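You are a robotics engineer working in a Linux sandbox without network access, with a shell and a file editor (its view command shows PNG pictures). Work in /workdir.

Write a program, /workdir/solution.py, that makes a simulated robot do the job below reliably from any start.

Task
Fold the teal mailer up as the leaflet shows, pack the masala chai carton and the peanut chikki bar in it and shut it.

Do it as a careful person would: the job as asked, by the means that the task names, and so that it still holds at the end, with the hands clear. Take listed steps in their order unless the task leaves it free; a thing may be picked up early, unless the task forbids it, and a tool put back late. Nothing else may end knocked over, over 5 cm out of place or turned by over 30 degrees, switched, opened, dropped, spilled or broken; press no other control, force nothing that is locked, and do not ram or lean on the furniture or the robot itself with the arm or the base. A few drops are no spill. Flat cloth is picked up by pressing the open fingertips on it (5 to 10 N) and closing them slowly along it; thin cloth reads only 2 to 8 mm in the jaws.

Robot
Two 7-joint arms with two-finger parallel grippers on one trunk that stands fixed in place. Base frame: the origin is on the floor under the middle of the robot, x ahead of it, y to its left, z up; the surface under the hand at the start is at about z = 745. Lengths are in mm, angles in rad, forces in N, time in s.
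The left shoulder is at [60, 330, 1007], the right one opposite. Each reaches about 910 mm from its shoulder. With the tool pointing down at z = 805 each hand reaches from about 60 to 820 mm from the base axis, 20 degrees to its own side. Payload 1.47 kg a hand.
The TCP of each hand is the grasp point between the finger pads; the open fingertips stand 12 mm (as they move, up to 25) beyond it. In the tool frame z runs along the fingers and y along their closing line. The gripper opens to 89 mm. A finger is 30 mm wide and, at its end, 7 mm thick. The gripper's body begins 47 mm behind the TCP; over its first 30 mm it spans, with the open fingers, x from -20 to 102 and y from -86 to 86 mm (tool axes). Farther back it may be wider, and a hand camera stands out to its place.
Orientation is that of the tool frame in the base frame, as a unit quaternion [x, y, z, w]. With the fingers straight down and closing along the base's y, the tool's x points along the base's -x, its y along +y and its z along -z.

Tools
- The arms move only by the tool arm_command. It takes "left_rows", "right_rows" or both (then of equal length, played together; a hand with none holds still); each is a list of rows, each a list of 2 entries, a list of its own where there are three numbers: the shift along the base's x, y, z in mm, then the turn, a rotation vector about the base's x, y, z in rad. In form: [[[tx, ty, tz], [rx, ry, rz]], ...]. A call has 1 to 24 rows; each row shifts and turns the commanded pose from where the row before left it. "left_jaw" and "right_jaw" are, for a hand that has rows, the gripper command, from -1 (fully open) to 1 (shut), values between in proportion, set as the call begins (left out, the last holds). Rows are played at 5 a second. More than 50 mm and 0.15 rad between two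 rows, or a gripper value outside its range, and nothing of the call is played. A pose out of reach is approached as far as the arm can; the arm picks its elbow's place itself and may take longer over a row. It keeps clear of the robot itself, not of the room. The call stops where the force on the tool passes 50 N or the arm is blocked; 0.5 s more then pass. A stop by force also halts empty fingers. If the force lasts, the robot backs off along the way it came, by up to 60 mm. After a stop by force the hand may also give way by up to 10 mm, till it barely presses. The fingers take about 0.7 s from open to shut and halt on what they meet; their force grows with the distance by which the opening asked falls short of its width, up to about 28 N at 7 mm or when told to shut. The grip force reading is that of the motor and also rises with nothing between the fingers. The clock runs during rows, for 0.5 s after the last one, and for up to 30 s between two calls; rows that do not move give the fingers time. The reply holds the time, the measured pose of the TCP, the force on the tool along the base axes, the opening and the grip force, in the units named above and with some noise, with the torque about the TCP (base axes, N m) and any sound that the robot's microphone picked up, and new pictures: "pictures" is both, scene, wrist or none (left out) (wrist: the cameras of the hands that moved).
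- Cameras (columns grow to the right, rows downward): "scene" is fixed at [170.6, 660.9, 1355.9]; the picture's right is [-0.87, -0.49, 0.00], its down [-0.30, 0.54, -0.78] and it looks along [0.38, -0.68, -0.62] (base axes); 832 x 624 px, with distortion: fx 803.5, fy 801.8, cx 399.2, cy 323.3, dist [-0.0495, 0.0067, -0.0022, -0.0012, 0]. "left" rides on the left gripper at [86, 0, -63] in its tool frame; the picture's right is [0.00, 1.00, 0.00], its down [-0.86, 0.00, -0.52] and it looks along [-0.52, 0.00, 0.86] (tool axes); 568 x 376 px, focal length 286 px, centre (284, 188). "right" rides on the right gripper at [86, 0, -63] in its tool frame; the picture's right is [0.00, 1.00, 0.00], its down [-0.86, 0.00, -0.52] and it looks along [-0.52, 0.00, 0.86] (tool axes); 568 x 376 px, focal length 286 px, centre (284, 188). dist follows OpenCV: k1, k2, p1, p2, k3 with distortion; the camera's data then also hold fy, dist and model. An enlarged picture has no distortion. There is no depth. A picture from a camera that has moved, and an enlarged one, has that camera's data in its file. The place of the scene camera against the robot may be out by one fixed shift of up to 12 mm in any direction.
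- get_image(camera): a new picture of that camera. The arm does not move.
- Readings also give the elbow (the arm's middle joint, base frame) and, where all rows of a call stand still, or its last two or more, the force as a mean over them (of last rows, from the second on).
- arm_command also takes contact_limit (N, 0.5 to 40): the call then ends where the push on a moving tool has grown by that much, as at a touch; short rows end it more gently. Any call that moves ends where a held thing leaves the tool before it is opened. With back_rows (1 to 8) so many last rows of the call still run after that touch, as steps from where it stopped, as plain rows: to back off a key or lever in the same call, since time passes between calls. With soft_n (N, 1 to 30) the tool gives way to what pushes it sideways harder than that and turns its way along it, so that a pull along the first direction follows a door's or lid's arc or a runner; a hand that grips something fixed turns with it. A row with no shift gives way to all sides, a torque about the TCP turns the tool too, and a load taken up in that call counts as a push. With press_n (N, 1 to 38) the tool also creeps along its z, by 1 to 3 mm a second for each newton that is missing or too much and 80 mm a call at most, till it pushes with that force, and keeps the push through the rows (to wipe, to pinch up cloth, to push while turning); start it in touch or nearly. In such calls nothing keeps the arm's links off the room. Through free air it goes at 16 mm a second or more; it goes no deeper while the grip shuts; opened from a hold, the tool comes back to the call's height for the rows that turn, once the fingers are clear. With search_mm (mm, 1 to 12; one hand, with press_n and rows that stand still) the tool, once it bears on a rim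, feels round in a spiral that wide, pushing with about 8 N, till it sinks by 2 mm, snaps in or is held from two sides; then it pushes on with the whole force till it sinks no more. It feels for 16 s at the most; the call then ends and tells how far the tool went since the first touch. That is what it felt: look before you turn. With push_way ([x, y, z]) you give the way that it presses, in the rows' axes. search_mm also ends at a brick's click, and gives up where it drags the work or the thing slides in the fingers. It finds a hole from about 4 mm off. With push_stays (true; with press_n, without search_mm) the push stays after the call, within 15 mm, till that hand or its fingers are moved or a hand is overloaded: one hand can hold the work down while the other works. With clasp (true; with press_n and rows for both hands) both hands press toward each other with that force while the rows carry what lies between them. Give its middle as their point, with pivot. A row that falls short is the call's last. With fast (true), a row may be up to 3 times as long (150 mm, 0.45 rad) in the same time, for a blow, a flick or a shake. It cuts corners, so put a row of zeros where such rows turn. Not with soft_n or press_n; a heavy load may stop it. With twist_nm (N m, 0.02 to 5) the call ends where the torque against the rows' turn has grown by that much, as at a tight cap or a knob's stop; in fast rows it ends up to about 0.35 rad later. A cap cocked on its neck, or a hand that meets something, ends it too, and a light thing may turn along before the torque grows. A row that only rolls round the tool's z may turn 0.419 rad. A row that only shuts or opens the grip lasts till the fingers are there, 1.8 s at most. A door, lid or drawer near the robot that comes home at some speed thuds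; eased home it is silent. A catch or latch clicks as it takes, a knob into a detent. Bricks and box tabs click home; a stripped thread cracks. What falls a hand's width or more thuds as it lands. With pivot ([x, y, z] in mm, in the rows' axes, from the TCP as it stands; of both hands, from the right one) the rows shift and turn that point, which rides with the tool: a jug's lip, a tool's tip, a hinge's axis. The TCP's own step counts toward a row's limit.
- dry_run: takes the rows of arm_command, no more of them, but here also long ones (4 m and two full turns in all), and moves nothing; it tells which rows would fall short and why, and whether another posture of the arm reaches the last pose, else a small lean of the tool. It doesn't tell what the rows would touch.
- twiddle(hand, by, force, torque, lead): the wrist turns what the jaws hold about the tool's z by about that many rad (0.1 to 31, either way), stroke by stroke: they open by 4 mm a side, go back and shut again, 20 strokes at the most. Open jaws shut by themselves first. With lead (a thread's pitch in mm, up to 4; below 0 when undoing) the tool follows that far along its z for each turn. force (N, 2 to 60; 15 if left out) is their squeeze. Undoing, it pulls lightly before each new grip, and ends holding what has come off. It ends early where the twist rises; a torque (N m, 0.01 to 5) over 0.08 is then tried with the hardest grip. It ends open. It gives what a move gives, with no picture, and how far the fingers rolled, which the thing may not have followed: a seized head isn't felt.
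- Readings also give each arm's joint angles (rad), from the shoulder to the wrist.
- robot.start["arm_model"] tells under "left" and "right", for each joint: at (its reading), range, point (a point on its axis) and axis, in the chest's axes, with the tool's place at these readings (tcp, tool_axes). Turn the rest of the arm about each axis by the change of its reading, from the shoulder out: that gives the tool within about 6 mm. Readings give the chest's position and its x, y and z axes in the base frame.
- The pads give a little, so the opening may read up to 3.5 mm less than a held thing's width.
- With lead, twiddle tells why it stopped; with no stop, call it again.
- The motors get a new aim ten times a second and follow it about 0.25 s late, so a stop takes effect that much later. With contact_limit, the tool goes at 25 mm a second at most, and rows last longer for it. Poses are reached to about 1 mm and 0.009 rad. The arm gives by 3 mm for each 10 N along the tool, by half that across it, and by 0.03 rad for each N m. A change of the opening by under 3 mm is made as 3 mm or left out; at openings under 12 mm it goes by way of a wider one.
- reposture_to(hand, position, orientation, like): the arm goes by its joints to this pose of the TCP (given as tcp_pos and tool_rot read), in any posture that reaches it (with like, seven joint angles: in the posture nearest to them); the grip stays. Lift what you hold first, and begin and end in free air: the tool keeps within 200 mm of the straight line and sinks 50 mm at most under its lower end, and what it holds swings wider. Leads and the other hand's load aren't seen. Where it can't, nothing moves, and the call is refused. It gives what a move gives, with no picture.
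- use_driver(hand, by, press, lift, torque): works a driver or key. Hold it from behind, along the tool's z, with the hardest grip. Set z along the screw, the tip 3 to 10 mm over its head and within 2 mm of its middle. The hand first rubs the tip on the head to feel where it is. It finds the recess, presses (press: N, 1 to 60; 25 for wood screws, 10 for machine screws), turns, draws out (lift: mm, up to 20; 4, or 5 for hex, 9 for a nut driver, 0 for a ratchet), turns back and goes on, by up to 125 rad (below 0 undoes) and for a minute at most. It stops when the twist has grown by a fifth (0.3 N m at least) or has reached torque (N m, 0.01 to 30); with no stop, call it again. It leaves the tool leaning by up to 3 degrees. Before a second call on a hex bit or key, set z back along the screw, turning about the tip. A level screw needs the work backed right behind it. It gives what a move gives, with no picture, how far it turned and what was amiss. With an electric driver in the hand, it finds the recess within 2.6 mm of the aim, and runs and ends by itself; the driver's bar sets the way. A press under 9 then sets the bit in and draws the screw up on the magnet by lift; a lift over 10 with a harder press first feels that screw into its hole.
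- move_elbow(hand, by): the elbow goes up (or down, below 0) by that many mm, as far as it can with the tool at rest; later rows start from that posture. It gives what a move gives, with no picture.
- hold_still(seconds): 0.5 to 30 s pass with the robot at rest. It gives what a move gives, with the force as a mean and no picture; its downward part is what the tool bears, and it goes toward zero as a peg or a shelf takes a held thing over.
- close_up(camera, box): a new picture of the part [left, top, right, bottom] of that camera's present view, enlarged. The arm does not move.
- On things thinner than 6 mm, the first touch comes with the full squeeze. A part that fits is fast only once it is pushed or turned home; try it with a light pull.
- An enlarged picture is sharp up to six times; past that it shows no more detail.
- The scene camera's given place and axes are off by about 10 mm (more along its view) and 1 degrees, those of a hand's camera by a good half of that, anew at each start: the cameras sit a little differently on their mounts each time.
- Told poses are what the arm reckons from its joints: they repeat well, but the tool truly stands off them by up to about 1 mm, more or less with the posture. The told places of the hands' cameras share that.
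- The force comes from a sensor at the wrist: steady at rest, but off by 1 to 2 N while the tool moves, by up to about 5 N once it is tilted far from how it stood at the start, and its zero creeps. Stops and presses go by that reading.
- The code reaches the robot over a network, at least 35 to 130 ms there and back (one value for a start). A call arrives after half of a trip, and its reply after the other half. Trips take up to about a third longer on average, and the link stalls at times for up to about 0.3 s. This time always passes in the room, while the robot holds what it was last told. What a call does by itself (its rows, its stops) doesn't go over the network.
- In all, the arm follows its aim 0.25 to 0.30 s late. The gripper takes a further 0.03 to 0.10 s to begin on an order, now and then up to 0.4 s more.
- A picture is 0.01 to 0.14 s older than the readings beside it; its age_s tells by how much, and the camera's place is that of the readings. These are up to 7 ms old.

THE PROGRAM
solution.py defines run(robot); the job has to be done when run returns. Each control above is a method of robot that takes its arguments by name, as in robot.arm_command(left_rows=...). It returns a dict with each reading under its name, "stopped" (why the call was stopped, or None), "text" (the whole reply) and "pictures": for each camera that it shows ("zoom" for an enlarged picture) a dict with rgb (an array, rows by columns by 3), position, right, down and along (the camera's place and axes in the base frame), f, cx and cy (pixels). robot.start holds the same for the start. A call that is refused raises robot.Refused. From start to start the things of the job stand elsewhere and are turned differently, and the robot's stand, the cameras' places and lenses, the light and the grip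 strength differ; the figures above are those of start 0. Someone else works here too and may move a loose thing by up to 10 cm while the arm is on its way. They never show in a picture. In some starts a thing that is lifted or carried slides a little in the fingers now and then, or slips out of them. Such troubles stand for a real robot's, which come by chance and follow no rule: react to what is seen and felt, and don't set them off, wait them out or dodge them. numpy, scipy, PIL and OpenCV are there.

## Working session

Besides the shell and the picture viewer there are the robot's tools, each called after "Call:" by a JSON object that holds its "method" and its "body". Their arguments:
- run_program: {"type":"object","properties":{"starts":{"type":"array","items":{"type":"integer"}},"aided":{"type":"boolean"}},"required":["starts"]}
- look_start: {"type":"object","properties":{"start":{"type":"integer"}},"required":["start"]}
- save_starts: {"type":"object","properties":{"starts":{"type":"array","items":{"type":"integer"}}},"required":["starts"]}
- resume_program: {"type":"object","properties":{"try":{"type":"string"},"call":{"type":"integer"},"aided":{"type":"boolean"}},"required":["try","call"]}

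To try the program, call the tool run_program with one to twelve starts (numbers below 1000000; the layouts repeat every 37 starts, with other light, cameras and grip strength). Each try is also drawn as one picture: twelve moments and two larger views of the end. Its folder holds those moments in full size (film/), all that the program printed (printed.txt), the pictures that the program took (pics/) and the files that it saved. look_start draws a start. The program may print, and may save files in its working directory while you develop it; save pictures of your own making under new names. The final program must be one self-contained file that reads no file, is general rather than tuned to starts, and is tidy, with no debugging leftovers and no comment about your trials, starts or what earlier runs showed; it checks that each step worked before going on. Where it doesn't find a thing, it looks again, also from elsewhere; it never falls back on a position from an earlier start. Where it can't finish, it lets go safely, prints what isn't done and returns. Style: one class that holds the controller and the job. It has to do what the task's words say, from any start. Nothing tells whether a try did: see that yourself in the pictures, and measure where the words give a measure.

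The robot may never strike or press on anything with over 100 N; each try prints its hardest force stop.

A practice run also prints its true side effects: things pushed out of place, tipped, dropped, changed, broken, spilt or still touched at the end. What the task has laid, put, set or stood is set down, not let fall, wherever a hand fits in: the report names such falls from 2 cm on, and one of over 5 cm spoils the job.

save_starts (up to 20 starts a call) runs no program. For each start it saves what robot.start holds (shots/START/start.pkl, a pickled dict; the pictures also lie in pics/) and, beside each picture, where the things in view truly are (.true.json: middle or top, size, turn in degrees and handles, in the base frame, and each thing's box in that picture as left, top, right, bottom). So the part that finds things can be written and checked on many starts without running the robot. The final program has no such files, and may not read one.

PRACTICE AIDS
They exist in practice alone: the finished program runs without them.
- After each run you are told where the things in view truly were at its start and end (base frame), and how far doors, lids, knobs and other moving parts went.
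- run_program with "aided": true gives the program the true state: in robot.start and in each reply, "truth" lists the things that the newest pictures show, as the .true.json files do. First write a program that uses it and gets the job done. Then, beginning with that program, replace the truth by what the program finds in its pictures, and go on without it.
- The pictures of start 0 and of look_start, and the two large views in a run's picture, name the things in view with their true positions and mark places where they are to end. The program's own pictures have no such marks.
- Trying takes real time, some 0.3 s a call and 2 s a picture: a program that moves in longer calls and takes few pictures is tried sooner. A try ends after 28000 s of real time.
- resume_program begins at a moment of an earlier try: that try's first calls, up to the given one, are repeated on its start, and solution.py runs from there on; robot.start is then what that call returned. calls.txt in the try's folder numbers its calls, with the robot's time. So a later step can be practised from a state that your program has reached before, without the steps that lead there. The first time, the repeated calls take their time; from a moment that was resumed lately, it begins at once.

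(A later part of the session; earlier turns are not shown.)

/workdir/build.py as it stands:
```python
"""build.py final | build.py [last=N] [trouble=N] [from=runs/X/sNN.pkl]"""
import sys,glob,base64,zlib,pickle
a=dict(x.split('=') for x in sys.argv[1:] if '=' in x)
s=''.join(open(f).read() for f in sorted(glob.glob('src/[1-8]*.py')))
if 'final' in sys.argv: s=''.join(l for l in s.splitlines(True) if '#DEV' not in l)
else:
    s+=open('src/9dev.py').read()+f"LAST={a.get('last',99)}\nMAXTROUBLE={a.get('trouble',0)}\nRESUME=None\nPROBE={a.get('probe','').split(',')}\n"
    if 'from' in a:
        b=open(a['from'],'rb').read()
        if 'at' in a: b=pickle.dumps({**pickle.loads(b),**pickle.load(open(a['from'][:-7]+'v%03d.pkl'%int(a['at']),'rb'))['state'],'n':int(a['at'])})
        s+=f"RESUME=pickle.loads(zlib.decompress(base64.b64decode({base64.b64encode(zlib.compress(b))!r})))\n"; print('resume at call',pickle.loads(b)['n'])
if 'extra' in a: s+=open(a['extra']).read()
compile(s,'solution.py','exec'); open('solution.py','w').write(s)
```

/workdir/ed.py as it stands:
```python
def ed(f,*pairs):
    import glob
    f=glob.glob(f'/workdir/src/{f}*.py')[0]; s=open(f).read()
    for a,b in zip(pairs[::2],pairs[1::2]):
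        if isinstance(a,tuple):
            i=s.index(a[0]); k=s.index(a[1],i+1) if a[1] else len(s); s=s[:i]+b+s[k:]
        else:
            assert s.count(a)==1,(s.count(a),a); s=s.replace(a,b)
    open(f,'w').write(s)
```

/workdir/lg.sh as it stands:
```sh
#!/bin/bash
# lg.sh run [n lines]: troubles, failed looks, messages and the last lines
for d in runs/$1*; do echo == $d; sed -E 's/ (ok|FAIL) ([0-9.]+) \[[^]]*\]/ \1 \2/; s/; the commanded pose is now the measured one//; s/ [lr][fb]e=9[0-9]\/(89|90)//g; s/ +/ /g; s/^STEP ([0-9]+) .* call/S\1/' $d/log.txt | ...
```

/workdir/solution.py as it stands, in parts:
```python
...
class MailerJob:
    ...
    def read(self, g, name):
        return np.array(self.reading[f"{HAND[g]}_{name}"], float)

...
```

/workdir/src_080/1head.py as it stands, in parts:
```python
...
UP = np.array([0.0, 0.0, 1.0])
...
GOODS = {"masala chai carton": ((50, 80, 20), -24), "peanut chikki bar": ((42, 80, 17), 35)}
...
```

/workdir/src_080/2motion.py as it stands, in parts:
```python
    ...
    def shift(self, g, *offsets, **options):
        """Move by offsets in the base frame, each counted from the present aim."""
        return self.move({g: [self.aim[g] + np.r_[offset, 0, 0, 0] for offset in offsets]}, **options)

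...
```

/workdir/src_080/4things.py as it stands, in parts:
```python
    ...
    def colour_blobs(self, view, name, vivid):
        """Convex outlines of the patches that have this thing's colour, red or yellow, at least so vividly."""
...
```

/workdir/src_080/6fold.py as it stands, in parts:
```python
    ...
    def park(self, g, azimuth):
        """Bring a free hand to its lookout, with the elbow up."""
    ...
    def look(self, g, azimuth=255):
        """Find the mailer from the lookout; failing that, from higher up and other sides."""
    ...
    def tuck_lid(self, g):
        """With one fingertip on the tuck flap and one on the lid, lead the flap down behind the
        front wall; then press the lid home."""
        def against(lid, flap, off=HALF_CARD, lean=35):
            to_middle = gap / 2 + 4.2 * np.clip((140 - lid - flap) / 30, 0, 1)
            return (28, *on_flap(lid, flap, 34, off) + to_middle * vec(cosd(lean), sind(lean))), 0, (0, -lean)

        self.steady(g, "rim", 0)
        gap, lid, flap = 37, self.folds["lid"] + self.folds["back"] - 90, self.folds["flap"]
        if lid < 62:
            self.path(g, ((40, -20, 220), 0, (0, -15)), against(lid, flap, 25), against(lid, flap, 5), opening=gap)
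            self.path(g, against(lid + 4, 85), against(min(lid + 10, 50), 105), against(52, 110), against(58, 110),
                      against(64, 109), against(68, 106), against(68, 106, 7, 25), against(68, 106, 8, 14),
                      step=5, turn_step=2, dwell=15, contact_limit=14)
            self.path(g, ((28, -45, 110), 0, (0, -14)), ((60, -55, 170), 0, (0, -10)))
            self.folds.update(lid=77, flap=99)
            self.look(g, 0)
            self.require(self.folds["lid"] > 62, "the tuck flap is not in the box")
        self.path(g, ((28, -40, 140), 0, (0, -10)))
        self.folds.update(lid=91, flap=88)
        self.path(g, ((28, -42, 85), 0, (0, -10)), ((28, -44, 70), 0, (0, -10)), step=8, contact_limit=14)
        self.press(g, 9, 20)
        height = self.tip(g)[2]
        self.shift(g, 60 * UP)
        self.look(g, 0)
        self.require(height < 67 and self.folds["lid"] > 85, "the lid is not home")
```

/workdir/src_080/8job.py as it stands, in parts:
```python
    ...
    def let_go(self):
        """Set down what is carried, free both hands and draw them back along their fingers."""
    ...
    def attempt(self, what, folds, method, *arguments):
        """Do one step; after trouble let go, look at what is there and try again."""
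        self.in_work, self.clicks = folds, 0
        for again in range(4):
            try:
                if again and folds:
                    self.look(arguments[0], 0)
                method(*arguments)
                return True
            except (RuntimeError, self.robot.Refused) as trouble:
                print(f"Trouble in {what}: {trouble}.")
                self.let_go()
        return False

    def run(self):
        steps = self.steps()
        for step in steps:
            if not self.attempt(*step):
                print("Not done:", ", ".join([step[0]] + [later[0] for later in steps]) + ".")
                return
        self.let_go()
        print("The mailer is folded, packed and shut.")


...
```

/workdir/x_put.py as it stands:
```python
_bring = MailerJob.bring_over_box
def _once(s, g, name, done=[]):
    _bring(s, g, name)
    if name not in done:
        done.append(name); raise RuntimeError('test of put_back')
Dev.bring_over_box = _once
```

```bash
cd /workdir && python3 - <<'E'
from ed import ed
ed('6','''        self.shift(g, 60 * UP)
        self.look(g, 0)
''','''        self.shift(g, 60 * UP)
        self.park(g, 0)
        self.look(-g, 0)
''','then press the lid home.','then press the lid home and see that it stays so with both hands clear.')
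ed('8','        self.let_go()\n        print("The mailer','        print("The mailer')
E
python3 build.py from=runs/077_start102/s11.pkl trouble=4 extra=x_put.py
```

```text
resume at call 182
```

Call:
{"method": "resume_program", "body": {"try": "077_start102", "call": 182, "aided": true}}

```text
start 102: the program ran to its end; ended at 706 s after 185 calls; force stops 0; side effects: none; picture: runs/081_start102/film.png
truly, at the start (base frame, mm): teal mailer middle [538.0, -146.0, 746.0], turned -86.0 degrees; masala chai carton middle [729.0, 134.0, 755.0], turned -54.0 degrees; teal mailer inside top [542.0, -146.0, 748.0], turned -86.0 degrees; peanut chikki bar middle [685.0, -402.0, 753.0], turned 42.0 degrees; press cap middle [413.0, -684.0, 793.0], turned -11.0 degrees; press piston middle [419.0, -782.0, 760.0], turned -11.0 degrees; steel gathiya die middle [496.0, -614.0, 767.0], turned -11.0 degrees; gram flour dough middle [418.0, -894.0, 781.0], turned -11.0 degrees; die rest middle [542.0, -622.0, 755.0], turned -101.0 degrees; dough saucer middle [418.0, -894.0, 749.0], turned -11.0 degrees; brass sev die middle [587.0, -631.0, 767.0], turned -11.0 degrees
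truly, at the end (base frame, mm): teal mailer middle [541.0, -43.0, 746.0], turned -101.0 degrees; teal mailer right wall top middle [524.0, -131.0, 810.0], turned to 84.7 degrees (shut 90.0, open 0.0); teal mailer left wall top middle [558.0, 46.0, 810.0], turned to 83.5 degrees (shut 90.0, open 0.0); teal mailer right outer wall middle [524.0, -134.0, 778.0], turned to 89.6 degrees (shut 90.0, open 0.0); teal mailer right lid wing middle [527.0, -122.0, 784.0], turned to 93.7 degrees (shut 90.0, open 0.0); teal mailer right inner wall middle [525.0, -127.0, 779.0], turned to 94.6 degrees (shut 90.0, open 0.0); teal mailer left lid wing middle [558.0, 37.0, 784.0], turned to 92.5 degrees (shut 90.0, open 0.0); teal mailer left outer wall middle [559.0, 49.0, 778.0], turned to 89.6 degrees (shut 90.0, open 0.0); teal mailer left inner wall middle [558.0, 42.0, 779.0], turned to 95.8 degrees (shut 90.0, open 0.0); teal mailer lid middle [542.0, -43.0, 807.0], turned to 91.5 degrees (shut 90.0, open 0.0); teal mailer back wall middle [596.0, -53.0, 778.0], turned to 90.9 degrees (shut 90.0, open 0.0); teal mailer tuck flap middle [489.0, -32.0, 777.0], turned to 88.1 degrees (shut 90.0, open 0.0); teal mailer front wall middle [486.0, -32.0, 778.0], turned to 89.4 degrees (shut 90.0, open 0.0)
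truly, parts that move: teal mailer left inner wall turns from 90 (shut) to 0 (open) degrees: 0 at the start, 0 to 108.5 on the way, 95.8 at the end; teal mailer left wall top turns from 90 (shut) to 0 (open) degrees: 0 at the start, -0.2 to 99.2 on the way, 83.5 at the end; teal mailer left front ear turns from 90 (shut) to 0 (open) degrees: -0 at the start, -23 to 162.7 on the way, 90 at the end; teal mailer left outer wall turns from 90 (shut) to 0 (open) degrees: -0 at the start, -0.2 to 90.4 on the way, 89.6 at the end; teal mailer front wall turns from 90 (shut) to 0 (open) degrees: 0 at the start, 0 to 144.8 on the way, 89.4 at the end; teal mailer right front ear turns from 90 (shut) to 0 (open) degrees: -0 at the start, -23 to 161.5 on the way, 89.5 at the end; teal mailer right outer wall turns from 90 (shut) to 0 (open) degrees: -0 at the start, -0 to 90.4 on the way, 89.6 at the end; teal mailer right wall top turns from 90 (shut) to 0 (open) degrees: 0 at the start, 0 to 99.1 on the way, 84.7 at the end
Trouble in packing the masala chai carton: test of put_back.
Trouble in packing the peanut chikki bar: test of put_back.
The mailer is folded, packed and shut.
```

```bash
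cd /workdir && ./lg.sh 081 2; grep sight runs/081_start102/log.txt | sed 's/\[\[.*\]\]//'; python3 build.py final; cp -r src src_082; grep -nE "DEV|truth|pickle|open\(|start [0-9]|trial" solution.py; grep -c '.\{121,\}' solution.py; python3 - <<'E'
import ast,re
s=open('/workdir/solution.py').read(); t=ast.parse(s)
names=[n.name for n in ast.walk(t) if isinstance(n,ast.FunctionDef)]+[x.id for n in t.body if isinstance(n,ast.Assign) for x in ast.walk(n.targets[0]) if isinstance(x,ast.Name)]
print('unused',[n for n in names if len(re.findall(r'\b'+n+r'\b',s))<2])
for f in ast.walk(t):
    if isinstance(f,ast.FunctionDef):
        st={x.id for x in ast.walk(f) if isinstance(x,ast.Name) and isinstance(x.ctx,ast.Store)}|{a.arg for a in f.args.args}
        ld={x.id for x in ast.walk(f) if isinstance(x,ast.Name) and isinstance(x.ctx,ast.Load)}
        if st-ld-{'_'}: print(f.name,st-ld-{'_'})
E
```

```text
== runs/081_start102
S11 TROUBLE 205 test of put_back
S12 TROUBLE 262 test of put_back
S18  look 359 r ok 0.97 [543.3 -42.4 258.9] err [ 0.8 -1.1 0.1 0. ] F=93/90 B=92/91 lid=78/77 flap=100/100 rO=84/90 rT=92/85 rI=86/95 lT=92/84
S18  look 367 l ok 0.92 [542.2 -44.2 259.1] err [-0.9 -1.4 -0.1 0. ] F=92/89 B=92/91 lid=90/92 flap=88/88 rT=92/85 rI=86/95 lT=92/84
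 sight 191 [728.9 132.5 126.1]  ([729.0, 134.0, 755.0], 126.0, 0)
 sight 222 [729.3 133.5 126.3]  ([729.0, 134.0, 755.0], 126.0, 0)
 sight 241 [535.2 -17.5  80.6]  ([534.0, -18.0, 758.0], 80.0, 0)
 sight 249 [ 684.4 -402.4   43.3]  ([685.0, -402.0, 753.0], 42.0, 0)
 sight 277 [ 684.8 -402.9   43.6]  ([685.0, -403.0, 753.0], 43.0, 0)
 sight 295 [525.9 -75.7  80.5]  ([524.0, -75.0, 756.0], 80.0, 0)
 sight 300 [535.1 -19.3  81.2]  ([534.0, -17.0, 758.0], 81.0, 0)
 sight 301 [525.5 -75.8  80.2]  ([524.0, -75.0, 756.0], 80.0, 0)
0
unused ['__init__']
colour_blobs {'self'}
pack {'width'}
```

```bash
cd /workdir && python3 - <<'E'
from ed import ed
ed('7','        (width, _, _), x = GOODS[name]\n','        x = GOODS[name][1]\n')
ed('4','    def colour_blobs(self, view','    @staticmethod\n    def colour_blobs(view')
E
python3 build.py final; rm -rf src_082; cp -r src src_082; python3 -c "import solution; print('ok')"
```

```text
ok
```

Call:
{"method": "run_program", "body": {"starts": [1012,1013,1014,1015,1016,1017,1018,1019,1020,1021,1022,1023]}}

```text
start 1012: the program ran to its end; ended at 625 s after 310 calls; force stops 0; side effects: none; picture: runs/082_start1012/film.png
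truly, at the start (base frame, mm): teal mailer middle [475.0, 133.0, 746.0], turned -93.0 degrees; masala chai carton middle [646.0, 397.0, 755.0], turned -128.0 degrees; teal mailer inside top [479.0, 133.0, 748.0], turned -93.0 degrees; peanut chikki bar middle [660.0, -248.0, 753.0], turned -52.0 degrees; teal mailer right inner wall middle [464.0, -61.0, 746.0], turned to 0.0 degrees (shut 90.0, open 0.0); teal mailer right wall top middle [466.0, -27.0, 746.0], turned to 0.0 degrees (shut 90.0, open 0.0); teal mailer right outer wall middle [468.0, 8.0, 746.0], turned to -0.0 degrees (shut 90.0, open 0.0); teal mailer right front ear middle [382.0, 23.0, 746.0], turned to -0.0 degrees (shut 90.0, open 0.0); teal mailer right back ear middle [555.0, 13.0, 746.0], turned to 0.0 degrees (shut 90.0, open 0.0); teal mailer left front ear middle [395.0, 252.0, 746.0], turned to -0.0 degrees (shut 90.0, open 0.0); teal mailer left outer wall middle [482.0, 258.0, 746.0], turned to -0.0 degrees (shut 90.0, open 0.0); teal mailer front wall middle [387.0, 138.0, 746.0], turned to 0.0 degrees (shut 90.0, open 0.0); teal mailer left wall top middle [484.0, 292.0, 746.0], turned to 0.0 degrees (shut 90.0, open 0.0); teal mailer right lid wing middle [644.0, 18.0, 746.0], turned to 0.0 degrees (shut 90.0, open 0.0); teal mailer left inner wall middle [486.0, 327.0, 746.0], turned to 0.0 degrees (shut 90.0, open 0.0); teal mailer back wall middle [563.0, 128.0, 746.0], turned to -0.0 degrees (shut 90.0, open 0.0)
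truly, at the end (base frame, mm): teal mailer middle [498.0, -1.0, 746.0], turned -76.0 degrees; teal mailer left wall top middle [476.0, 86.0, 810.0], turned to 86.0 degrees (shut 90.0, open 0.0); teal mailer right wall top middle [520.0, -89.0, 810.0], turned to 86.4 degrees (shut 90.0, open 0.0); teal mailer left outer wall middle [475.0, 89.0, 778.0], turned to 89.6 degrees (shut 90.0, open 0.0); teal mailer right outer wall middle [521.0, -92.0, 778.0], turned to 89.6 degrees (shut 90.0, open 0.0); teal mailer right lid wing middle [519.0, -79.0, 784.0], turned to 93.1 degrees (shut 90.0, open 0.0); teal mailer left lid wing middle [480.0, 76.0, 784.0], turned to 97.0 degrees (shut 90.0, open 0.0); teal mailer left inner wall middle [477.0, 83.0, 779.0], turned to 93.4 degrees (shut 90.0, open 0.0); teal mailer right inner wall middle [519.0, -85.0, 779.0], turned to 93.0 degrees (shut 90.0, open 0.0); teal mailer lid middle [499.0, -1.0, 807.0], turned to 91.5 degrees (shut 90.0, open 0.0); steel gathiya die middle [614.0, -347.0, 767.0], turned 12.0 degrees; teal mailer back wall middle [552.0, 13.0, 778.0], turned to 90.9 degrees (shut 90.0, open 0.0); teal mailer front wall middle [443.0, -15.0, 778.0], turned to 89.5 degrees (shut 90.0, open 0.0); die rest middle [659.0, -337.0, 755.0], turned -78.0 degrees; brass sev die middle [704.0, -327.0, 767.0], turned 12.0 degrees; press cap middle [565.0, -445.0, 793.0], turned 12.0 degrees
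truly, parts that move: teal mailer right inner wall turns from 90 (shut) to 0 (open) degrees: 0 at the start, 0 to 108.7 on the way, 93 at the end; teal mailer right wall top turns from 90 (shut) to 0 (open) degrees: 0 at the start, 0 to 99.3 on the way, 86.4 at the end; teal mailer right outer wall turns from 90 (shut) to 0 (open) degrees: -0 at the start, -1 to 90.4 on the way, 89.6 at the end; teal mailer right front ear turns from 90 (shut) to 0 (open) degrees: -0 at the start, -24.6 to 160.4 on the way, 89.5 at the end; teal mailer right back ear turns from 90 (shut) to 0 (open) degrees: 0 at the start, -47.9 to 158.6 on the way, 89.5 at the end; teal mailer left front ear turns from 90 (shut) to 0 (open) degrees: -0 at the start, -24.6 to 162.9 on the way, 89.5 at the end; teal mailer left outer wall turns from 90 (shut) to 0 (open) degrees: -0 at the start, -0 to 90.5 on the way, 89.6 at the end; teal mailer front wall turns from 90 (shut) to 0 (open) degrees: 0 at the start, 0 to 145.4 on the way, 89.5 at the end
The mailer is folded, packed and shut.

start 1013: the program ran to its end; ended at 597 s after 317 calls; force stops 0; side effects: none; picture: runs/082_start1013/film.png
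truly, at the start (base frame, mm): teal mailer middle [626.0, -206.0, 746.0], turned -16.0 degrees; masala chai carton middle [604.0, 148.0, 755.0], turned 115.0 degrees; teal mailer inside top [627.0, -202.0, 748.0], turned -16.0 degrees; peanut chikki bar middle [512.0, -489.0, 753.0], turned 11.0 degrees; teal mailer left lid wing middle [573.0, -9.0, 746.0], turned to 0.0 degrees (shut 90.0, open 0.0); teal mailer left front ear middle [491.0, -257.0, 746.0], turned to -0.0 degrees (shut 90.0, open 0.0); teal mailer left back ear middle [539.0, -91.0, 746.0], turned to 0.0 degrees (shut 90.0, open 0.0); teal mailer front wall middle [601.0, -290.0, 746.0], turned to 0.0 degrees (shut 90.0, open 0.0); teal mailer left inner wall middle [439.0, -152.0, 746.0], turned to -0.0 degrees (shut 90.0, open 0.0); teal mailer left wall top middle [472.0, -162.0, 746.0], turned to -0.0 degrees (shut 90.0, open 0.0); teal mailer left outer wall middle [506.0, -171.0, 746.0], turned to -0.0 degrees (shut 90.0, open 0.0); teal mailer lid middle [674.0, -38.0, 746.0], turned to -0.0 degrees (shut 90.0, open 0.0); teal mailer tuck flap middle [697.0, 41.0, 746.0], turned to -0.0 degrees (shut 90.0, open 0.0); teal mailer back wall middle [650.0, -121.0, 746.0], turned to -0.0 degrees (shut 90.0, open 0.0); teal mailer right front ear middle [712.0, -321.0, 746.0], turned to -0.0 degrees (shut 90.0, open 0.0); steel gathiya die middle [455.0, -641.0, 767.0], turned -13.0 degrees
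truly, at the end (base frame, mm): teal mailer left wall top middle [535.0, -40.0, 810.0], turned to 84.4 degrees (shut 90.0, open 0.0); teal mailer right wall top middle [492.0, -215.0, 810.0], turned to 84.9 degrees (shut 90.0, open 0.0); teal mailer left outer wall middle [536.0, -37.0, 778.0], turned to 89.6 degrees (shut 90.0, open 0.0); teal mailer left lid wing middle [534.0, -52.0, 784.0], turned to 97.7 degrees (shut 90.0, open 0.0); teal mailer right outer wall middle [491.0, -219.0, 778.0], turned to 89.6 degrees (shut 90.0, open 0.0); teal mailer right lid wing middle [495.0, -206.0, 784.0], turned to 94.7 degrees (shut 90.0, open 0.0); teal mailer left inner wall middle [534.0, -44.0, 779.0], turned to 94.9 degrees (shut 90.0, open 0.0); teal mailer right inner wall middle [493.0, -212.0, 779.0], turned to 94.4 degrees (shut 90.0, open 0.0); teal mailer lid middle [514.0, -128.0, 807.0], turned to 91.4 degrees (shut 90.0, open 0.0); teal mailer back wall middle [568.0, -141.0, 778.0], turned to 90.9 degrees (shut 90.0, open 0.0); teal mailer front wall middle [458.0, -114.0, 778.0], turned to 89.4 degrees (shut 90.0, open 0.0); steel gathiya die middle [455.0, -641.0, 767.0], turned -13.0 degrees; die rest middle [500.0, -651.0, 755.0], turned -103.0 degrees; brass sev die middle [544.0, -662.0, 767.0], turned -13.0 degrees
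truly, parts that move: teal mailer left lid wing turns from 90 (shut) to 0 (open) degrees: 0 at the start, 0 to 168.7 on the way, 97.7 at the end; teal mailer left front ear turns from 90 (shut) to 0 (open) degrees: -0 at the start, -27.9 to 162 on the way, 89.5 at the end; teal mailer left back ear turns from 90 (shut) to 0 (open) degrees: 0 at the start, -36.7 to 161.7 on the way, 89.5 at the end; teal mailer front wall turns from 90 (shut) to 0 (open) degrees: 0 at the start, 0 to 146.8 on the way, 89.4 at the end; teal mailer left inner wall turns from 90 (shut) to 0 (open) degrees: -0 at the start, -0 to 109.3 on the way, 94.9 at the end; teal mailer left wall top turns from 90 (shut) to 0 (open) degrees: -0 at the start, -0.3 to 98.6 on the way, 84.4 at the end; teal mailer left outer wall turns from 90 (shut) to 0 (open) degrees: -0 at the start, -0.2 to 90.5 on the way, 89.6 at the end; teal mailer lid turns from 90 (shut) to 0 (open) degrees: -0 at the start, -6.5 to 91.5 on the way, 91.4 at the end
The mailer is folded, packed and shut.

start 1014: the program ran to its end; ended at 632 s after 327 calls; force stops 0; side effects: none; picture: runs/082_start1014/film.png
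truly, at the start (base frame, mm): teal mailer middle [468.0, -189.0, 746.0], turned -115.0 degrees; masala chai carton middle [602.0, 97.0, 755.0], turned -87.0 degrees; teal mailer inside top [471.0, -191.0, 748.0], turned -115.0 degrees; peanut chikki bar middle [510.0, -518.0, 753.0], turned -110.0 degrees; teal mailer left inner wall middle [551.0, -14.0, 746.0], turned to 0.0 degrees (shut 90.0, open 0.0); teal mailer left wall top middle [536.0, -45.0, 746.0], turned to 0.0 degrees (shut 90.0, open 0.0); teal mailer left outer wall middle [521.0, -76.0, 746.0], turned to -0.0 degrees (shut 90.0, open 0.0); teal mailer left front ear middle [439.0, -48.0, 746.0], turned to -0.0 degrees (shut 90.0, open 0.0); teal mailer left back ear middle [595.0, -123.0, 746.0], turned to 0.0 degrees (shut 90.0, open 0.0); teal mailer right inner wall middle [384.0, -365.0, 746.0], turned to 0.0 degrees (shut 90.0, open 0.0); teal mailer right wall top middle [399.0, -334.0, 746.0], turned to 0.0 degrees (shut 90.0, open 0.0); teal mailer right back ear middle [497.0, -330.0, 746.0], turned to 0.0 degrees (shut 90.0, open 0.0); teal mailer right outer wall middle [414.0, -302.0, 746.0], turned to -0.0 degrees (shut 90.0, open 0.0); teal mailer right lid wing middle [580.0, -359.0, 746.0], turned to 0.0 degrees (shut 90.0, open 0.0); teal mailer front wall middle [388.0, -152.0, 746.0], turned to 0.0 degrees (shut 90.0, open 0.0); brass sev die middle [403.0, -661.0, 767.0], turned -15.0 degrees
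truly, at the end (base frame, mm): teal mailer middle [449.0, -62.0, 746.0], turned -105.0 degrees; teal mailer right wall top middle [426.0, -149.0, 810.0], turned to 85.2 degrees (shut 90.0, open 0.0); teal mailer left wall top middle [472.0, 25.0, 810.0], turned to 84.9 degrees (shut 90.0, open 0.0); teal mailer right outer wall middle [426.0, -152.0, 778.0], turned to 89.6 degrees (shut 90.0, open 0.0); teal mailer right lid wing middle [430.0, -140.0, 784.0], turned to 93.5 degrees (shut 90.0, open 0.0); teal mailer left outer wall middle [473.0, 29.0, 778.0], turned to 89.6 degrees (shut 90.0, open 0.0); teal mailer left lid wing middle [470.0, 14.0, 784.0], turned to 97.0 degrees (shut 90.0, open 0.0); teal mailer right inner wall middle [427.0, -145.0, 779.0], turned to 94.1 degrees (shut 90.0, open 0.0); teal mailer left inner wall middle [471.0, 22.0, 779.0], turned to 94.4 degrees (shut 90.0, open 0.0); teal mailer lid middle [450.0, -62.0, 807.0], turned to 91.5 degrees (shut 90.0, open 0.0); teal mailer back wall middle [503.0, -76.0, 778.0], turned to 90.9 degrees (shut 90.0, open 0.0); teal mailer front wall middle [394.0, -48.0, 778.0], turned to 89.4 degrees (shut 90.0, open 0.0)
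truly, parts that move: teal mailer left inner wall turns from 90 (shut) to 0 (open) degrees: 0 at the start, 0 to 108.9 on the way, 94.4 at the end; teal mailer left wall top turns from 90 (shut) to 0 (open) degrees: 0 at the start, -0.3 to 99.3 on the way, 84.9 at the end; teal mailer left outer wall turns from 90 (shut) to 0 (open) degrees: -0 at the start, -0.5 to 90.4 on the way, 89.6 at the end; teal mailer left front ear turns from 90 (shut) to 0 (open) degrees: -0 at the start, -27.7 to 163.7 on the way, 89.7 at the end; teal mailer left back ear turns from 90 (shut) to 0 (open) degrees: 0 at the start, -50.9 to 159.7 on the way, 89.5 at the end; teal mailer right inner wall turns from 90 (shut) to 0 (open) degrees: 0 at the start, 0 to 108.7 on the way, 94.1 at the end; teal mailer right wall top turns from 90 (shut) to 0 (open) degrees: 0 at the start, 0 to 99.2 on the way, 85.2 at the end; teal mailer right back ear turns from 90 (shut) to 0 (open) degrees: 0 at the start, -50.9 to 161.7 on the way, 89.5 at the end
Trouble in creasing the back wall: the front wall slipped out of the fingers.
The mailer is folded, packed and shut.

start 1015: the program ran to its end; ended at 465 s after 243 calls; force stops 0; side effects: none; picture: runs/082_start1015/film.png
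truly, at the start (base frame, mm): teal mailer middle [515.0, 84.0, 746.0], turned -106.0 degrees; masala chai carton middle [527.0, 375.0, 755.0], turned -120.0 degrees; teal mailer inside top [518.0, 83.0, 748.0], turned -106.0 degrees; peanut chikki bar middle [600.0, -195.0, 753.0], turned -76.0 degrees; teal mailer right wall top middle [472.0, -70.0, 746.0], turned to 0.0 degrees (shut 90.0, open 0.0); teal mailer right inner wall middle [463.0, -103.0, 746.0], turned to 0.0 degrees (shut 90.0, open 0.0); teal mailer right outer wall middle [481.0, -37.0, 746.0], turned to -0.0 degrees (shut 90.0, open 0.0); teal mailer right front ear middle [400.0, -4.0, 746.0], turned to -0.0 degrees (shut 90.0, open 0.0); teal mailer right back ear middle [567.0, -50.0, 746.0], turned to 0.0 degrees (shut 90.0, open 0.0); teal mailer left front ear middle [462.0, 218.0, 746.0], turned to -0.0 degrees (shut 90.0, open 0.0); teal mailer front wall middle [430.0, 107.0, 746.0], turned to 0.0 degrees (shut 90.0, open 0.0); teal mailer back wall middle [600.0, 60.0, 746.0], turned to -0.0 degrees (shut 90.0, open 0.0); teal mailer right lid wing middle [655.0, -64.0, 746.0], turned to 0.0 degrees (shut 90.0, open 0.0); teal mailer left wall top middle [557.0, 238.0, 746.0], turned to 0.0 degrees (shut 90.0, open 0.0); teal mailer left outer wall middle [548.0, 204.0, 746.0], turned to -0.0 degrees (shut 90.0, open 0.0); teal mailer left inner wall middle [567.0, 271.0, 746.0], turned to 0.0 degrees (shut 90.0, open 0.0)
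truly, at the end (base frame, mm): teal mailer middle [508.0, 36.0, 746.0], turned -86.0 degrees; masala chai carton middle [527.0, 375.0, 755.0], turned -120.0 degrees; teal mailer inside top [512.0, 36.0, 748.0], turned -86.0 degrees; peanut chikki bar middle [659.0, -189.0, 753.0], turned -97.0 degrees; teal mailer left front ear middle [468.0, 123.0, 779.0], turned to 90.1 degrees (shut 90.0, open 0.0); teal mailer left lid wing middle [557.0, 144.0, 864.0], turned to -0.2 degrees (shut 90.0, open 0.0); teal mailer left back ear middle [537.0, 129.0, 779.0], turned to 87.2 degrees (shut 90.0, open 0.0); teal mailer front wall middle [449.0, 32.0, 778.0], turned to 84.2 degrees (shut 90.0, open 0.0); teal mailer left outer wall middle [500.0, 160.0, 747.0], turned to 0.2 degrees (shut 90.0, open 0.0); teal mailer left wall top middle [497.0, 195.0, 747.0], turned to 1.0 degrees (shut 90.0, open 0.0); teal mailer lid middle [564.0, 39.0, 864.0], turned to 14.7 degrees (shut 90.0, open 0.0); teal mailer left inner wall middle [495.0, 229.0, 748.0], turned to 1.1 degrees (shut 90.0, open 0.0); teal mailer tuck flap middle [553.0, 39.0, 945.0], turned to -0.8 degrees (shut 90.0, open 0.0); teal mailer back wall middle [568.0, 40.0, 778.0], turned to 83.3 degrees (shut 90.0, open 0.0); teal mailer right front ear middle [480.0, -57.0, 779.0], turned to 89.5 degrees (shut 90.0, open 0.0); teal mailer right lid wing middle [571.0, -66.0, 864.0], turned to 0.6 degrees (shut 90.0, open 0.0)
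truly, parts that move: teal mailer right wall top turns from 90 (shut) to 0 (open) degrees: 0 at the start, -0.2 to 70.4 on the way, 38.4 at the end; teal mailer right inner wall turns from 90 (shut) to 0 (open) degrees: 0 at the start, 0 to 120.7 on the way, 71.2 at the end; teal mailer right outer wall turns from 90 (shut) to 0 (open) degrees: -0 at the start, -0.9 to 91 on the way, 52.1 at the end; teal mailer right front ear turns from 90 (shut) to 0 (open) degrees: -0 at the start, -22.5 to 162.7 on the way, 89.5 at the end; teal mailer right back ear turns from 90 (shut) to 0 (open) degrees: 0 at the start, -68.2 to 158.5 on the way, 87 at the end; teal mailer left front ear turns from 90 (shut) to 0 (open) degrees: -0 at the start, -22.5 to 167.9 on the way, 90.1 at the end; teal mailer front wall turns from 90 (shut) to 0 (open) degrees: 0 at the start, 0 to 144.6 on the way, 84.2 at the end; teal mailer back wall turns from 90 (shut) to 0 (open) degrees: -0 at the start, -0 to 159.3 on the way, 83.3 at the end
Trouble in rolling the right side wall: the tabs did not click in.
Trouble in rolling the right side wall: the inner wall does not go down.
Trouble in rolling the right side wall: the inner wall does not go down.
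Trouble in rolling the right side wall: the tabs did not click in.
Not done: rolling the right side wall, rolling the left side wall, packing the masala chai carton, packing the peanut chikki bar, checking the contents, folding the tuck flap, folding the right lid wing, folding the left lid wing, lowering the lid, tucking the lid in.

start 1016: the program ran to its end; ended at 619 s after 326 calls; force stops 0; side effects: none; picture: runs/082_start1016/film.png
truly, at the start (base frame, mm): teal mailer middle [575.0, 19.0, 746.0], turned -99.0 degrees; masala chai carton middle [744.0, 335.0, 755.0], turned 49.0 degrees; teal mailer inside top [579.0, 18.0, 748.0], turned -99.0 degrees; peanut chikki bar middle [786.0, -186.0, 753.0], turned -90.0 degrees; press cap middle [593.0, -570.0, 793.0], turned 9.0 degrees; press piston middle [633.0, -660.0, 760.0], turned 9.0 degrees; gram flour dough middle [670.0, -765.0, 781.0], turned 9.0 degrees; dough saucer middle [670.0, -765.0, 749.0], turned 9.0 degrees; steel gathiya die middle [648.0, -475.0, 767.0], turned 9.0 degrees; die rest middle [694.0, -468.0, 755.0], turned -81.0 degrees; brass sev die middle [739.0, -461.0, 767.0], turned 9.0 degrees
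truly, at the end (base frame, mm): teal mailer middle [507.0, -3.0, 746.0], turned -86.0 degrees; teal mailer right wall top middle [513.0, -93.0, 810.0], turned to 85.0 degrees (shut 90.0, open 0.0); teal mailer left wall top middle [501.0, 87.0, 810.0], turned to 85.5 degrees (shut 90.0, open 0.0); teal mailer right outer wall middle [513.0, -96.0, 778.0], turned to 89.6 degrees (shut 90.0, open 0.0); teal mailer right lid wing middle [513.0, -81.0, 784.0], turned to 98.6 degrees (shut 90.0, open 0.0); teal mailer right inner wall middle [512.0, -89.0, 779.0], turned to 94.3 degrees (shut 90.0, open 0.0); teal mailer left outer wall middle [501.0, 90.0, 778.0], turned to 89.6 degrees (shut 90.0, open 0.0); teal mailer left lid wing middle [503.0, 76.0, 784.0], turned to 97.2 degrees (shut 90.0, open 0.0); teal mailer left inner wall middle [502.0, 83.0, 779.0], turned to 93.8 degrees (shut 90.0, open 0.0); teal mailer lid middle [507.0, -3.0, 807.0], turned to 91.4 degrees (shut 90.0, open 0.0); teal mailer back wall middle [563.0, 0.0, 778.0], turned to 91.0 degrees (shut 90.0, open 0.0); teal mailer tuck flap middle [453.0, -6.0, 777.0], turned to 88.1 degrees (shut 90.0, open 0.0); teal mailer front wall middle [450.0, -7.0, 778.0], turned to 89.4 degrees (shut 90.0, open 0.0); steel gathiya die middle [648.0, -475.0, 767.0], turned 9.0 degrees; die rest middle [694.0, -468.0, 755.0], turned -81.0 degrees; brass sev die middle [739.0, -461.0, 767.0], turned 9.0 degrees
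truly, parts that move: teal mailer left front ear turns from 90 (shut) to 0 (open) degrees: -0 at the start, -25 to 161.6 on the way, 89.5 at the end; teal mailer front wall turns from 90 (shut) to 0 (open) degrees: 0 at the start, 0 to 145.5 on the way, 89.4 at the end; teal mailer left outer wall turns from 90 (shut) to 0 (open) degrees: -0 at the start, -0 to 90.4 on the way, 89.6 at the end; teal mailer left wall top turns from 90 (shut) to 0 (open) degrees: 0 at the start, 0 to 99.2 on the way, 85.5 at the end; teal mailer left inner wall turns from 90 (shut) to 0 (open) degrees: 0 at the start, 0 to 108.5 on the way, 93.8 at the end; teal mailer right front ear turns from 90 (shut) to 0 (open) degrees: -0 at the start, -25 to 162.4 on the way, 89.5 at the end; teal mailer right inner wall turns from 90 (shut) to 0 (open) degrees: 0 at the start, 0 to 108.6 on the way, 94.3 at the end; teal mailer right wall top turns from 90 (shut) to 0 (open) degrees: 0 at the start, -0.1 to 99.3 on the way, 85 at the end
Trouble in packing the peanut chikki bar: the peanut chikki bar slipped out of the fingers.
The mailer is folded, packed and shut.

start 1017: the program ran to its end; ended at 501 s after 255 calls; force stops 0; side effects: none; picture: runs/082_start1017/film.png
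truly, at the start (base frame, mm): teal mailer middle [564.0, -215.0, 746.0], turned -82.0 degrees; masala chai carton middle [667.0, 37.0, 755.0], turned -138.0 degrees; teal mailer inside top [568.0, -215.0, 748.0], turned -82.0 degrees; peanut chikki bar middle [512.0, -503.0, 753.0], turned 46.0 degrees; steel gathiya die middle [452.0, -678.0, 767.0], turned -13.0 degrees; teal mailer right front ear middle [494.0, -341.0, 746.0], turned to -0.0 degrees (shut 90.0, open 0.0); teal mailer right inner wall middle [591.0, -408.0, 746.0], turned to 0.0 degrees (shut 90.0, open 0.0); teal mailer right wall top middle [586.0, -374.0, 746.0], turned to 0.0 degrees (shut 90.0, open 0.0); die rest middle [497.0, -688.0, 755.0], turned -103.0 degrees; press cap middle [366.0, -746.0, 793.0], turned -13.0 degrees; brass sev die middle [542.0, -699.0, 767.0], turned -13.0 degrees; teal mailer right outer wall middle [581.0, -339.0, 746.0], turned to -0.0 degrees (shut 90.0, open 0.0); teal mailer front wall middle [477.0, -228.0, 746.0], turned to 0.0 degrees (shut 90.0, open 0.0)
truly, at the end (base frame, mm): teal mailer middle [511.0, -89.0, 746.0], turned -102.0 degrees; masala chai carton middle [536.0, 28.0, 755.0], turned -102.0 degrees; teal mailer inside top [515.0, -90.0, 748.0], turned -102.0 degrees; peanut chikki bar middle [512.0, -503.0, 753.0], turned 46.0 degrees; teal mailer left lid wing middle [590.0, 1.0, 865.0], turned to -0.4 degrees (shut 90.0, open 0.0); teal mailer left wall top middle [530.0, -1.0, 810.0], turned to 88.7 degrees (shut 90.0, open 0.0); teal mailer left outer wall middle [531.0, 2.0, 778.0], turned to 89.6 degrees (shut 90.0, open 0.0); teal mailer left inner wall middle [530.0, -5.0, 779.0], turned to 90.7 degrees (shut 90.0, open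 0.0); teal mailer left front ear middle [500.0, 5.0, 777.0], turned to 89.5 degrees (shut 90.0, open 0.0); teal mailer lid middle [567.0, -102.0, 864.0], turned to 0.2 degrees (shut 90.0, open 0.0); teal mailer tuck flap middle [567.0, -102.0, 947.0], turned to -0.0 degrees (shut 90.0, open 0.0); teal mailer back wall middle [566.0, -101.0, 778.0], turned to 89.6 degrees (shut 90.0, open 0.0); teal mailer front wall middle [456.0, -77.0, 778.0], turned to 89.9 degrees (shut 90.0, open 0.0); teal mailer right lid wing middle [544.0, -204.0, 865.0], turned to -0.1 degrees (shut 90.0, open 0.0); teal mailer right wall top middle [492.0, -177.0, 810.0], turned to 83.7 degrees (shut 90.0, open 0.0); teal mailer right inner wall middle [492.0, -174.0, 779.0], turned to 95.6 degrees (shut 90.0, open 0.0)
truly, parts that move: teal mailer right front ear turns from 90 (shut) to 0 (open) degrees: -0 at the start, -25 to 163.4 on the way, 89.5 at the end; teal mailer right inner wall turns from 90 (shut) to 0 (open) degrees: 0 at the start, 0 to 109.3 on the way, 95.6 at the end; teal mailer right wall top turns from 90 (shut) to 0 (open) degrees: 0 at the start, 0 to 99.1 on the way, 83.7 at the end; teal mailer right outer wall turns from 90 (shut) to 0 (open) degrees: -0 at the start, -0 to 90.5 on the way, 89.6 at the end; teal mailer front wall turns from 90 (shut) to 0 (open) degrees: 0 at the start, 0 to 145.5 on the way, 89.9 at the end; teal mailer left inner wall turns from 90 (shut) to 0 (open) degrees: 0 at the start, 0 to 108.9 on the way, 90.7 at the end; teal mailer left wall top turns from 90 (shut) to 0 (open) degrees: 0 at the start, -0.4 to 99.1 on the way, 88.7 at the end; teal mailer left front ear turns from 90 (shut) to 0 (open) degrees: -0 at the start,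 -25 to 163.8 on the way, 89.5 at the end
Trouble in packing the masala chai carton: the masala chai carton slipped out of the fingers.
Trouble in packing the masala chai carton: the fingers did not get round the masala chai carton.
Trouble in packing the masala chai carton: the masala chai carton is not in the fingers.
Trouble in packing the masala chai carton: the masala chai carton is not in the fingers.
Not done: packing the masala chai carton, packing the peanut chikki bar, checking the contents, folding the tuck flap, folding the left lid wing, folding the right lid wing, lowering the lid, tucking the lid in.

start 1018: the program ran to its end; ended at 641 s after 338 calls; force stops 1, the hardest at 54 N; side effects: none; picture: runs/082_start1018/film.png
truly, at the start (base frame, mm): teal mailer middle [600.0, -124.0, 746.0], turned -113.0 degrees; masala chai carton middle [594.0, 158.0, 755.0], turned -50.0 degrees; teal mailer inside top [604.0, -125.0, 748.0], turned -113.0 degrees; peanut chikki bar middle [705.0, -414.0, 753.0], turned -124.0 degrees; press cap middle [462.0, -657.0, 793.0], turned -8.0 degrees; press piston middle [473.0, -754.0, 760.0], turned -8.0 degrees; steel gathiya die middle [542.0, -582.0, 767.0], turned -8.0 degrees; gram flour dough middle [477.0, -866.0, 781.0], turned -8.0 degrees; dough saucer middle [477.0, -866.0, 749.0], turned -8.0 degrees; die rest middle [588.0, -589.0, 755.0], turned -98.0 degrees
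truly, at the end (base frame, mm): teal mailer left wall top middle [559.0, -58.0, 810.0], turned to 84.3 degrees (shut 90.0, open 0.0); teal mailer right wall top middle [532.0, -236.0, 810.0], turned to 85.2 degrees (shut 90.0, open 0.0); teal mailer left lid wing middle [559.0, -67.0, 784.0], turned to 92.5 degrees (shut 90.0, open 0.0); teal mailer left outer wall middle [559.0, -55.0, 778.0], turned to 89.6 degrees (shut 90.0, open 0.0); teal mailer right outer wall middle [531.0, -240.0, 778.0], turned to 89.6 degrees (shut 90.0, open 0.0); teal mailer right lid wing middle [534.0, -227.0, 784.0], turned to 93.7 degrees (shut 90.0, open 0.0); teal mailer left inner wall middle [558.0, -62.0, 779.0], turned to 95.0 degrees (shut 90.0, open 0.0); teal mailer right inner wall middle [532.0, -233.0, 779.0], turned to 94.1 degrees (shut 90.0, open 0.0); teal mailer lid middle [546.0, -147.0, 807.0], turned to 91.5 degrees (shut 90.0, open 0.0); teal mailer back wall middle [601.0, -156.0, 778.0], turned to 90.9 degrees (shut 90.0, open 0.0); teal mailer front wall middle [489.0, -139.0, 778.0], turned to 89.5 degrees (shut 90.0, open 0.0); steel gathiya die middle [542.0, -582.0, 767.0], turned -8.0 degrees; die rest middle [588.0, -589.0, 755.0], turned -98.0 degrees; brass sev die middle [633.0, -595.0, 767.0], turned -8.0 degrees; press cap middle [462.0, -657.0, 793.0], turned -8.0 degrees
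truly, parts that move: teal mailer left front ear turns from 90 (shut) to 0 (open) degrees: -0 at the start, -24.8 to 162.5 on the way, 89.5 at the end; teal mailer right front ear turns from 90 (shut) to 0 (open) degrees: -0 at the start, -24.8 to 161.4 on the way, 89.5 at the end; teal mailer front wall turns from 90 (shut) to 0 (open) degrees: 0 at the start, 0 to 145.5 on the way, 89.5 at the end; teal mailer right outer wall turns from 90 (shut) to 0 (open) degrees: -0 at the start, -0 to 90.4 on the way, 89.6 at the end; teal mailer right wall top turns from 90 (shut) to 0 (open) degrees: 0 at the start, 0 to 99.1 on the way, 85.2 at the end; teal mailer right inner wall turns from 90 (shut) to 0 (open) degrees: 0 at the start, 0 to 108.7 on the way, 94.1 at the end; teal mailer right back ear turns from 90 (shut) to 0 (open) degrees: 0 at the start, -46.2 to 166.8 on the way, 89.5 at the end; teal mailer back wall turns from 90 (shut) to 0 (open) degrees: -0 at the start, -0 to 152.9 on the way, 90.9 at the end
Trouble in packing the peanut chikki bar: the arm was stopped (stopped in row 17 (right hand): the force on the tool passed its limit at 54 N (the readings are from after the stop); the commanded pose is now the measured one).
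The mailer is folded, packed and shut.

start 1019: the program ran to its end; ended at 604 s after 308 calls; force stops 0; side effects: none; picture: runs/082_start1019/film.png
truly, at the start (base frame, mm): teal mailer middle [566.0, 132.0, 746.0], turned -70.0 degrees; masala chai carton middle [568.0, 456.0, 755.0], turned 178.0 degrees; teal mailer inside top [570.0, 133.0, 748.0], turned -70.0 degrees; peanut chikki bar middle [551.0, -203.0, 753.0], turned 62.0 degrees; teal mailer left inner wall middle [499.0, 314.0, 746.0], turned to 0.0 degrees (shut 90.0, open 0.0); teal mailer left wall top middle [511.0, 282.0, 746.0], turned to 0.0 degrees (shut 90.0, open 0.0); teal mailer left outer wall middle [523.0, 249.0, 746.0], turned to -0.0 degrees (shut 90.0, open 0.0); teal mailer left front ear middle [445.0, 210.0, 746.0], turned to -0.0 degrees (shut 90.0, open 0.0); teal mailer right front ear middle [524.0, -6.0, 746.0], turned to -0.0 degrees (shut 90.0, open 0.0); teal mailer left back ear middle [608.0, 270.0, 746.0], turned to 0.0 degrees (shut 90.0, open 0.0); teal mailer front wall middle [484.0, 102.0, 746.0], turned to 0.0 degrees (shut 90.0, open 0.0); teal mailer right wall top middle [621.0, -18.0, 746.0], turned to 0.0 degrees (shut 90.0, open 0.0); teal mailer right inner wall middle [633.0, -50.0, 746.0], turned to 0.0 degrees (shut 90.0, open 0.0); teal mailer right outer wall middle [609.0, 15.0, 746.0], turned to -0.0 degrees (shut 90.0, open 0.0); teal mailer back wall middle [649.0, 162.0, 746.0], turned to -0.0 degrees (shut 90.0, open 0.0); teal mailer left lid wing middle [694.0, 291.0, 746.0], turned to 0.0 degrees (shut 90.0, open 0.0)
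truly, at the end (base frame, mm): teal mailer middle [499.0, 75.0, 746.0], turned -78.0 degrees; teal mailer left wall top middle [479.0, 163.0, 810.0], turned to 85.0 degrees (shut 90.0, open 0.0); teal mailer right wall top middle [518.0, -13.0, 810.0], turned to 87.5 degrees (shut 90.0, open 0.0); teal mailer left outer wall middle [479.0, 167.0, 778.0], turned to 89.6 degrees (shut 90.0, open 0.0); teal mailer left lid wing middle [483.0, 154.0, 784.0], turned to 94.5 degrees (shut 90.0, open 0.0); teal mailer right outer wall middle [519.0, -16.0, 778.0], turned to 89.6 degrees (shut 90.0, open 0.0); teal mailer right lid wing middle [517.0, -3.0, 784.0], turned to 93.9 degrees (shut 90.0, open 0.0); teal mailer left inner wall middle [480.0, 160.0, 779.0], turned to 94.4 degrees (shut 90.0, open 0.0); teal mailer lid middle [499.0, 75.0, 807.0], turned to 91.4 degrees (shut 90.0, open 0.0); teal mailer back wall middle [553.0, 87.0, 778.0], turned to 90.9 degrees (shut 90.0, open 0.0); teal mailer tuck flap middle [446.0, 64.0, 777.0], turned to 88.1 degrees (shut 90.0, open 0.0); teal mailer front wall middle [443.0, 63.0, 778.0], turned to 89.4 degrees (shut 90.0, open 0.0); steel gathiya die middle [603.0, -354.0, 767.0], turned 5.0 degrees; die rest middle [649.0, -350.0, 755.0], turned -85.0 degrees; brass sev die middle [695.0, -346.0, 767.0], turned 5.0 degrees
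truly, parts that move: teal mailer left inner wall turns from 90 (shut) to 0 (open) degrees: 0 at the start, 0 to 108.6 on the way, 94.4 at the end; teal mailer left wall top turns from 90 (shut) to 0 (open) degrees: 0 at the start, 0 to 99 on the way, 85 at the end; teal mailer left outer wall turns from 90 (shut) to 0 (open) degrees: -0 at the start, -0 to 90.5 on the way, 89.6 at the end; teal mailer left front ear turns from 90 (shut) to 0 (open) degrees: -0 at the start, -27 to 164.3 on the way, 89.5 at the end; teal mailer right front ear turns from 90 (shut) to 0 (open) degrees: -0 at the start, -27 to 163 on the way, 89.6 at the end; teal mailer left back ear turns from 90 (shut) to 0 (open) degrees: 0 at the start, -43.3 to 165 on the way, 89.5 at the end; teal mailer front wall turns from 90 (shut) to 0 (open) degrees: 0 at the start, 0 to 146.2 on the way, 89.4 at the end; teal mailer right wall top turns from 90 (shut) to 0 (open) degrees: 0 at the start, -0.1 to 99.2 on the way, 87.5 at the end
The mailer is folded, packed and shut.

start 1020: the program ran to its end; ended at 612 s after 305 calls; force stops 0; side effects: none; picture: runs/082_start1020/film.png
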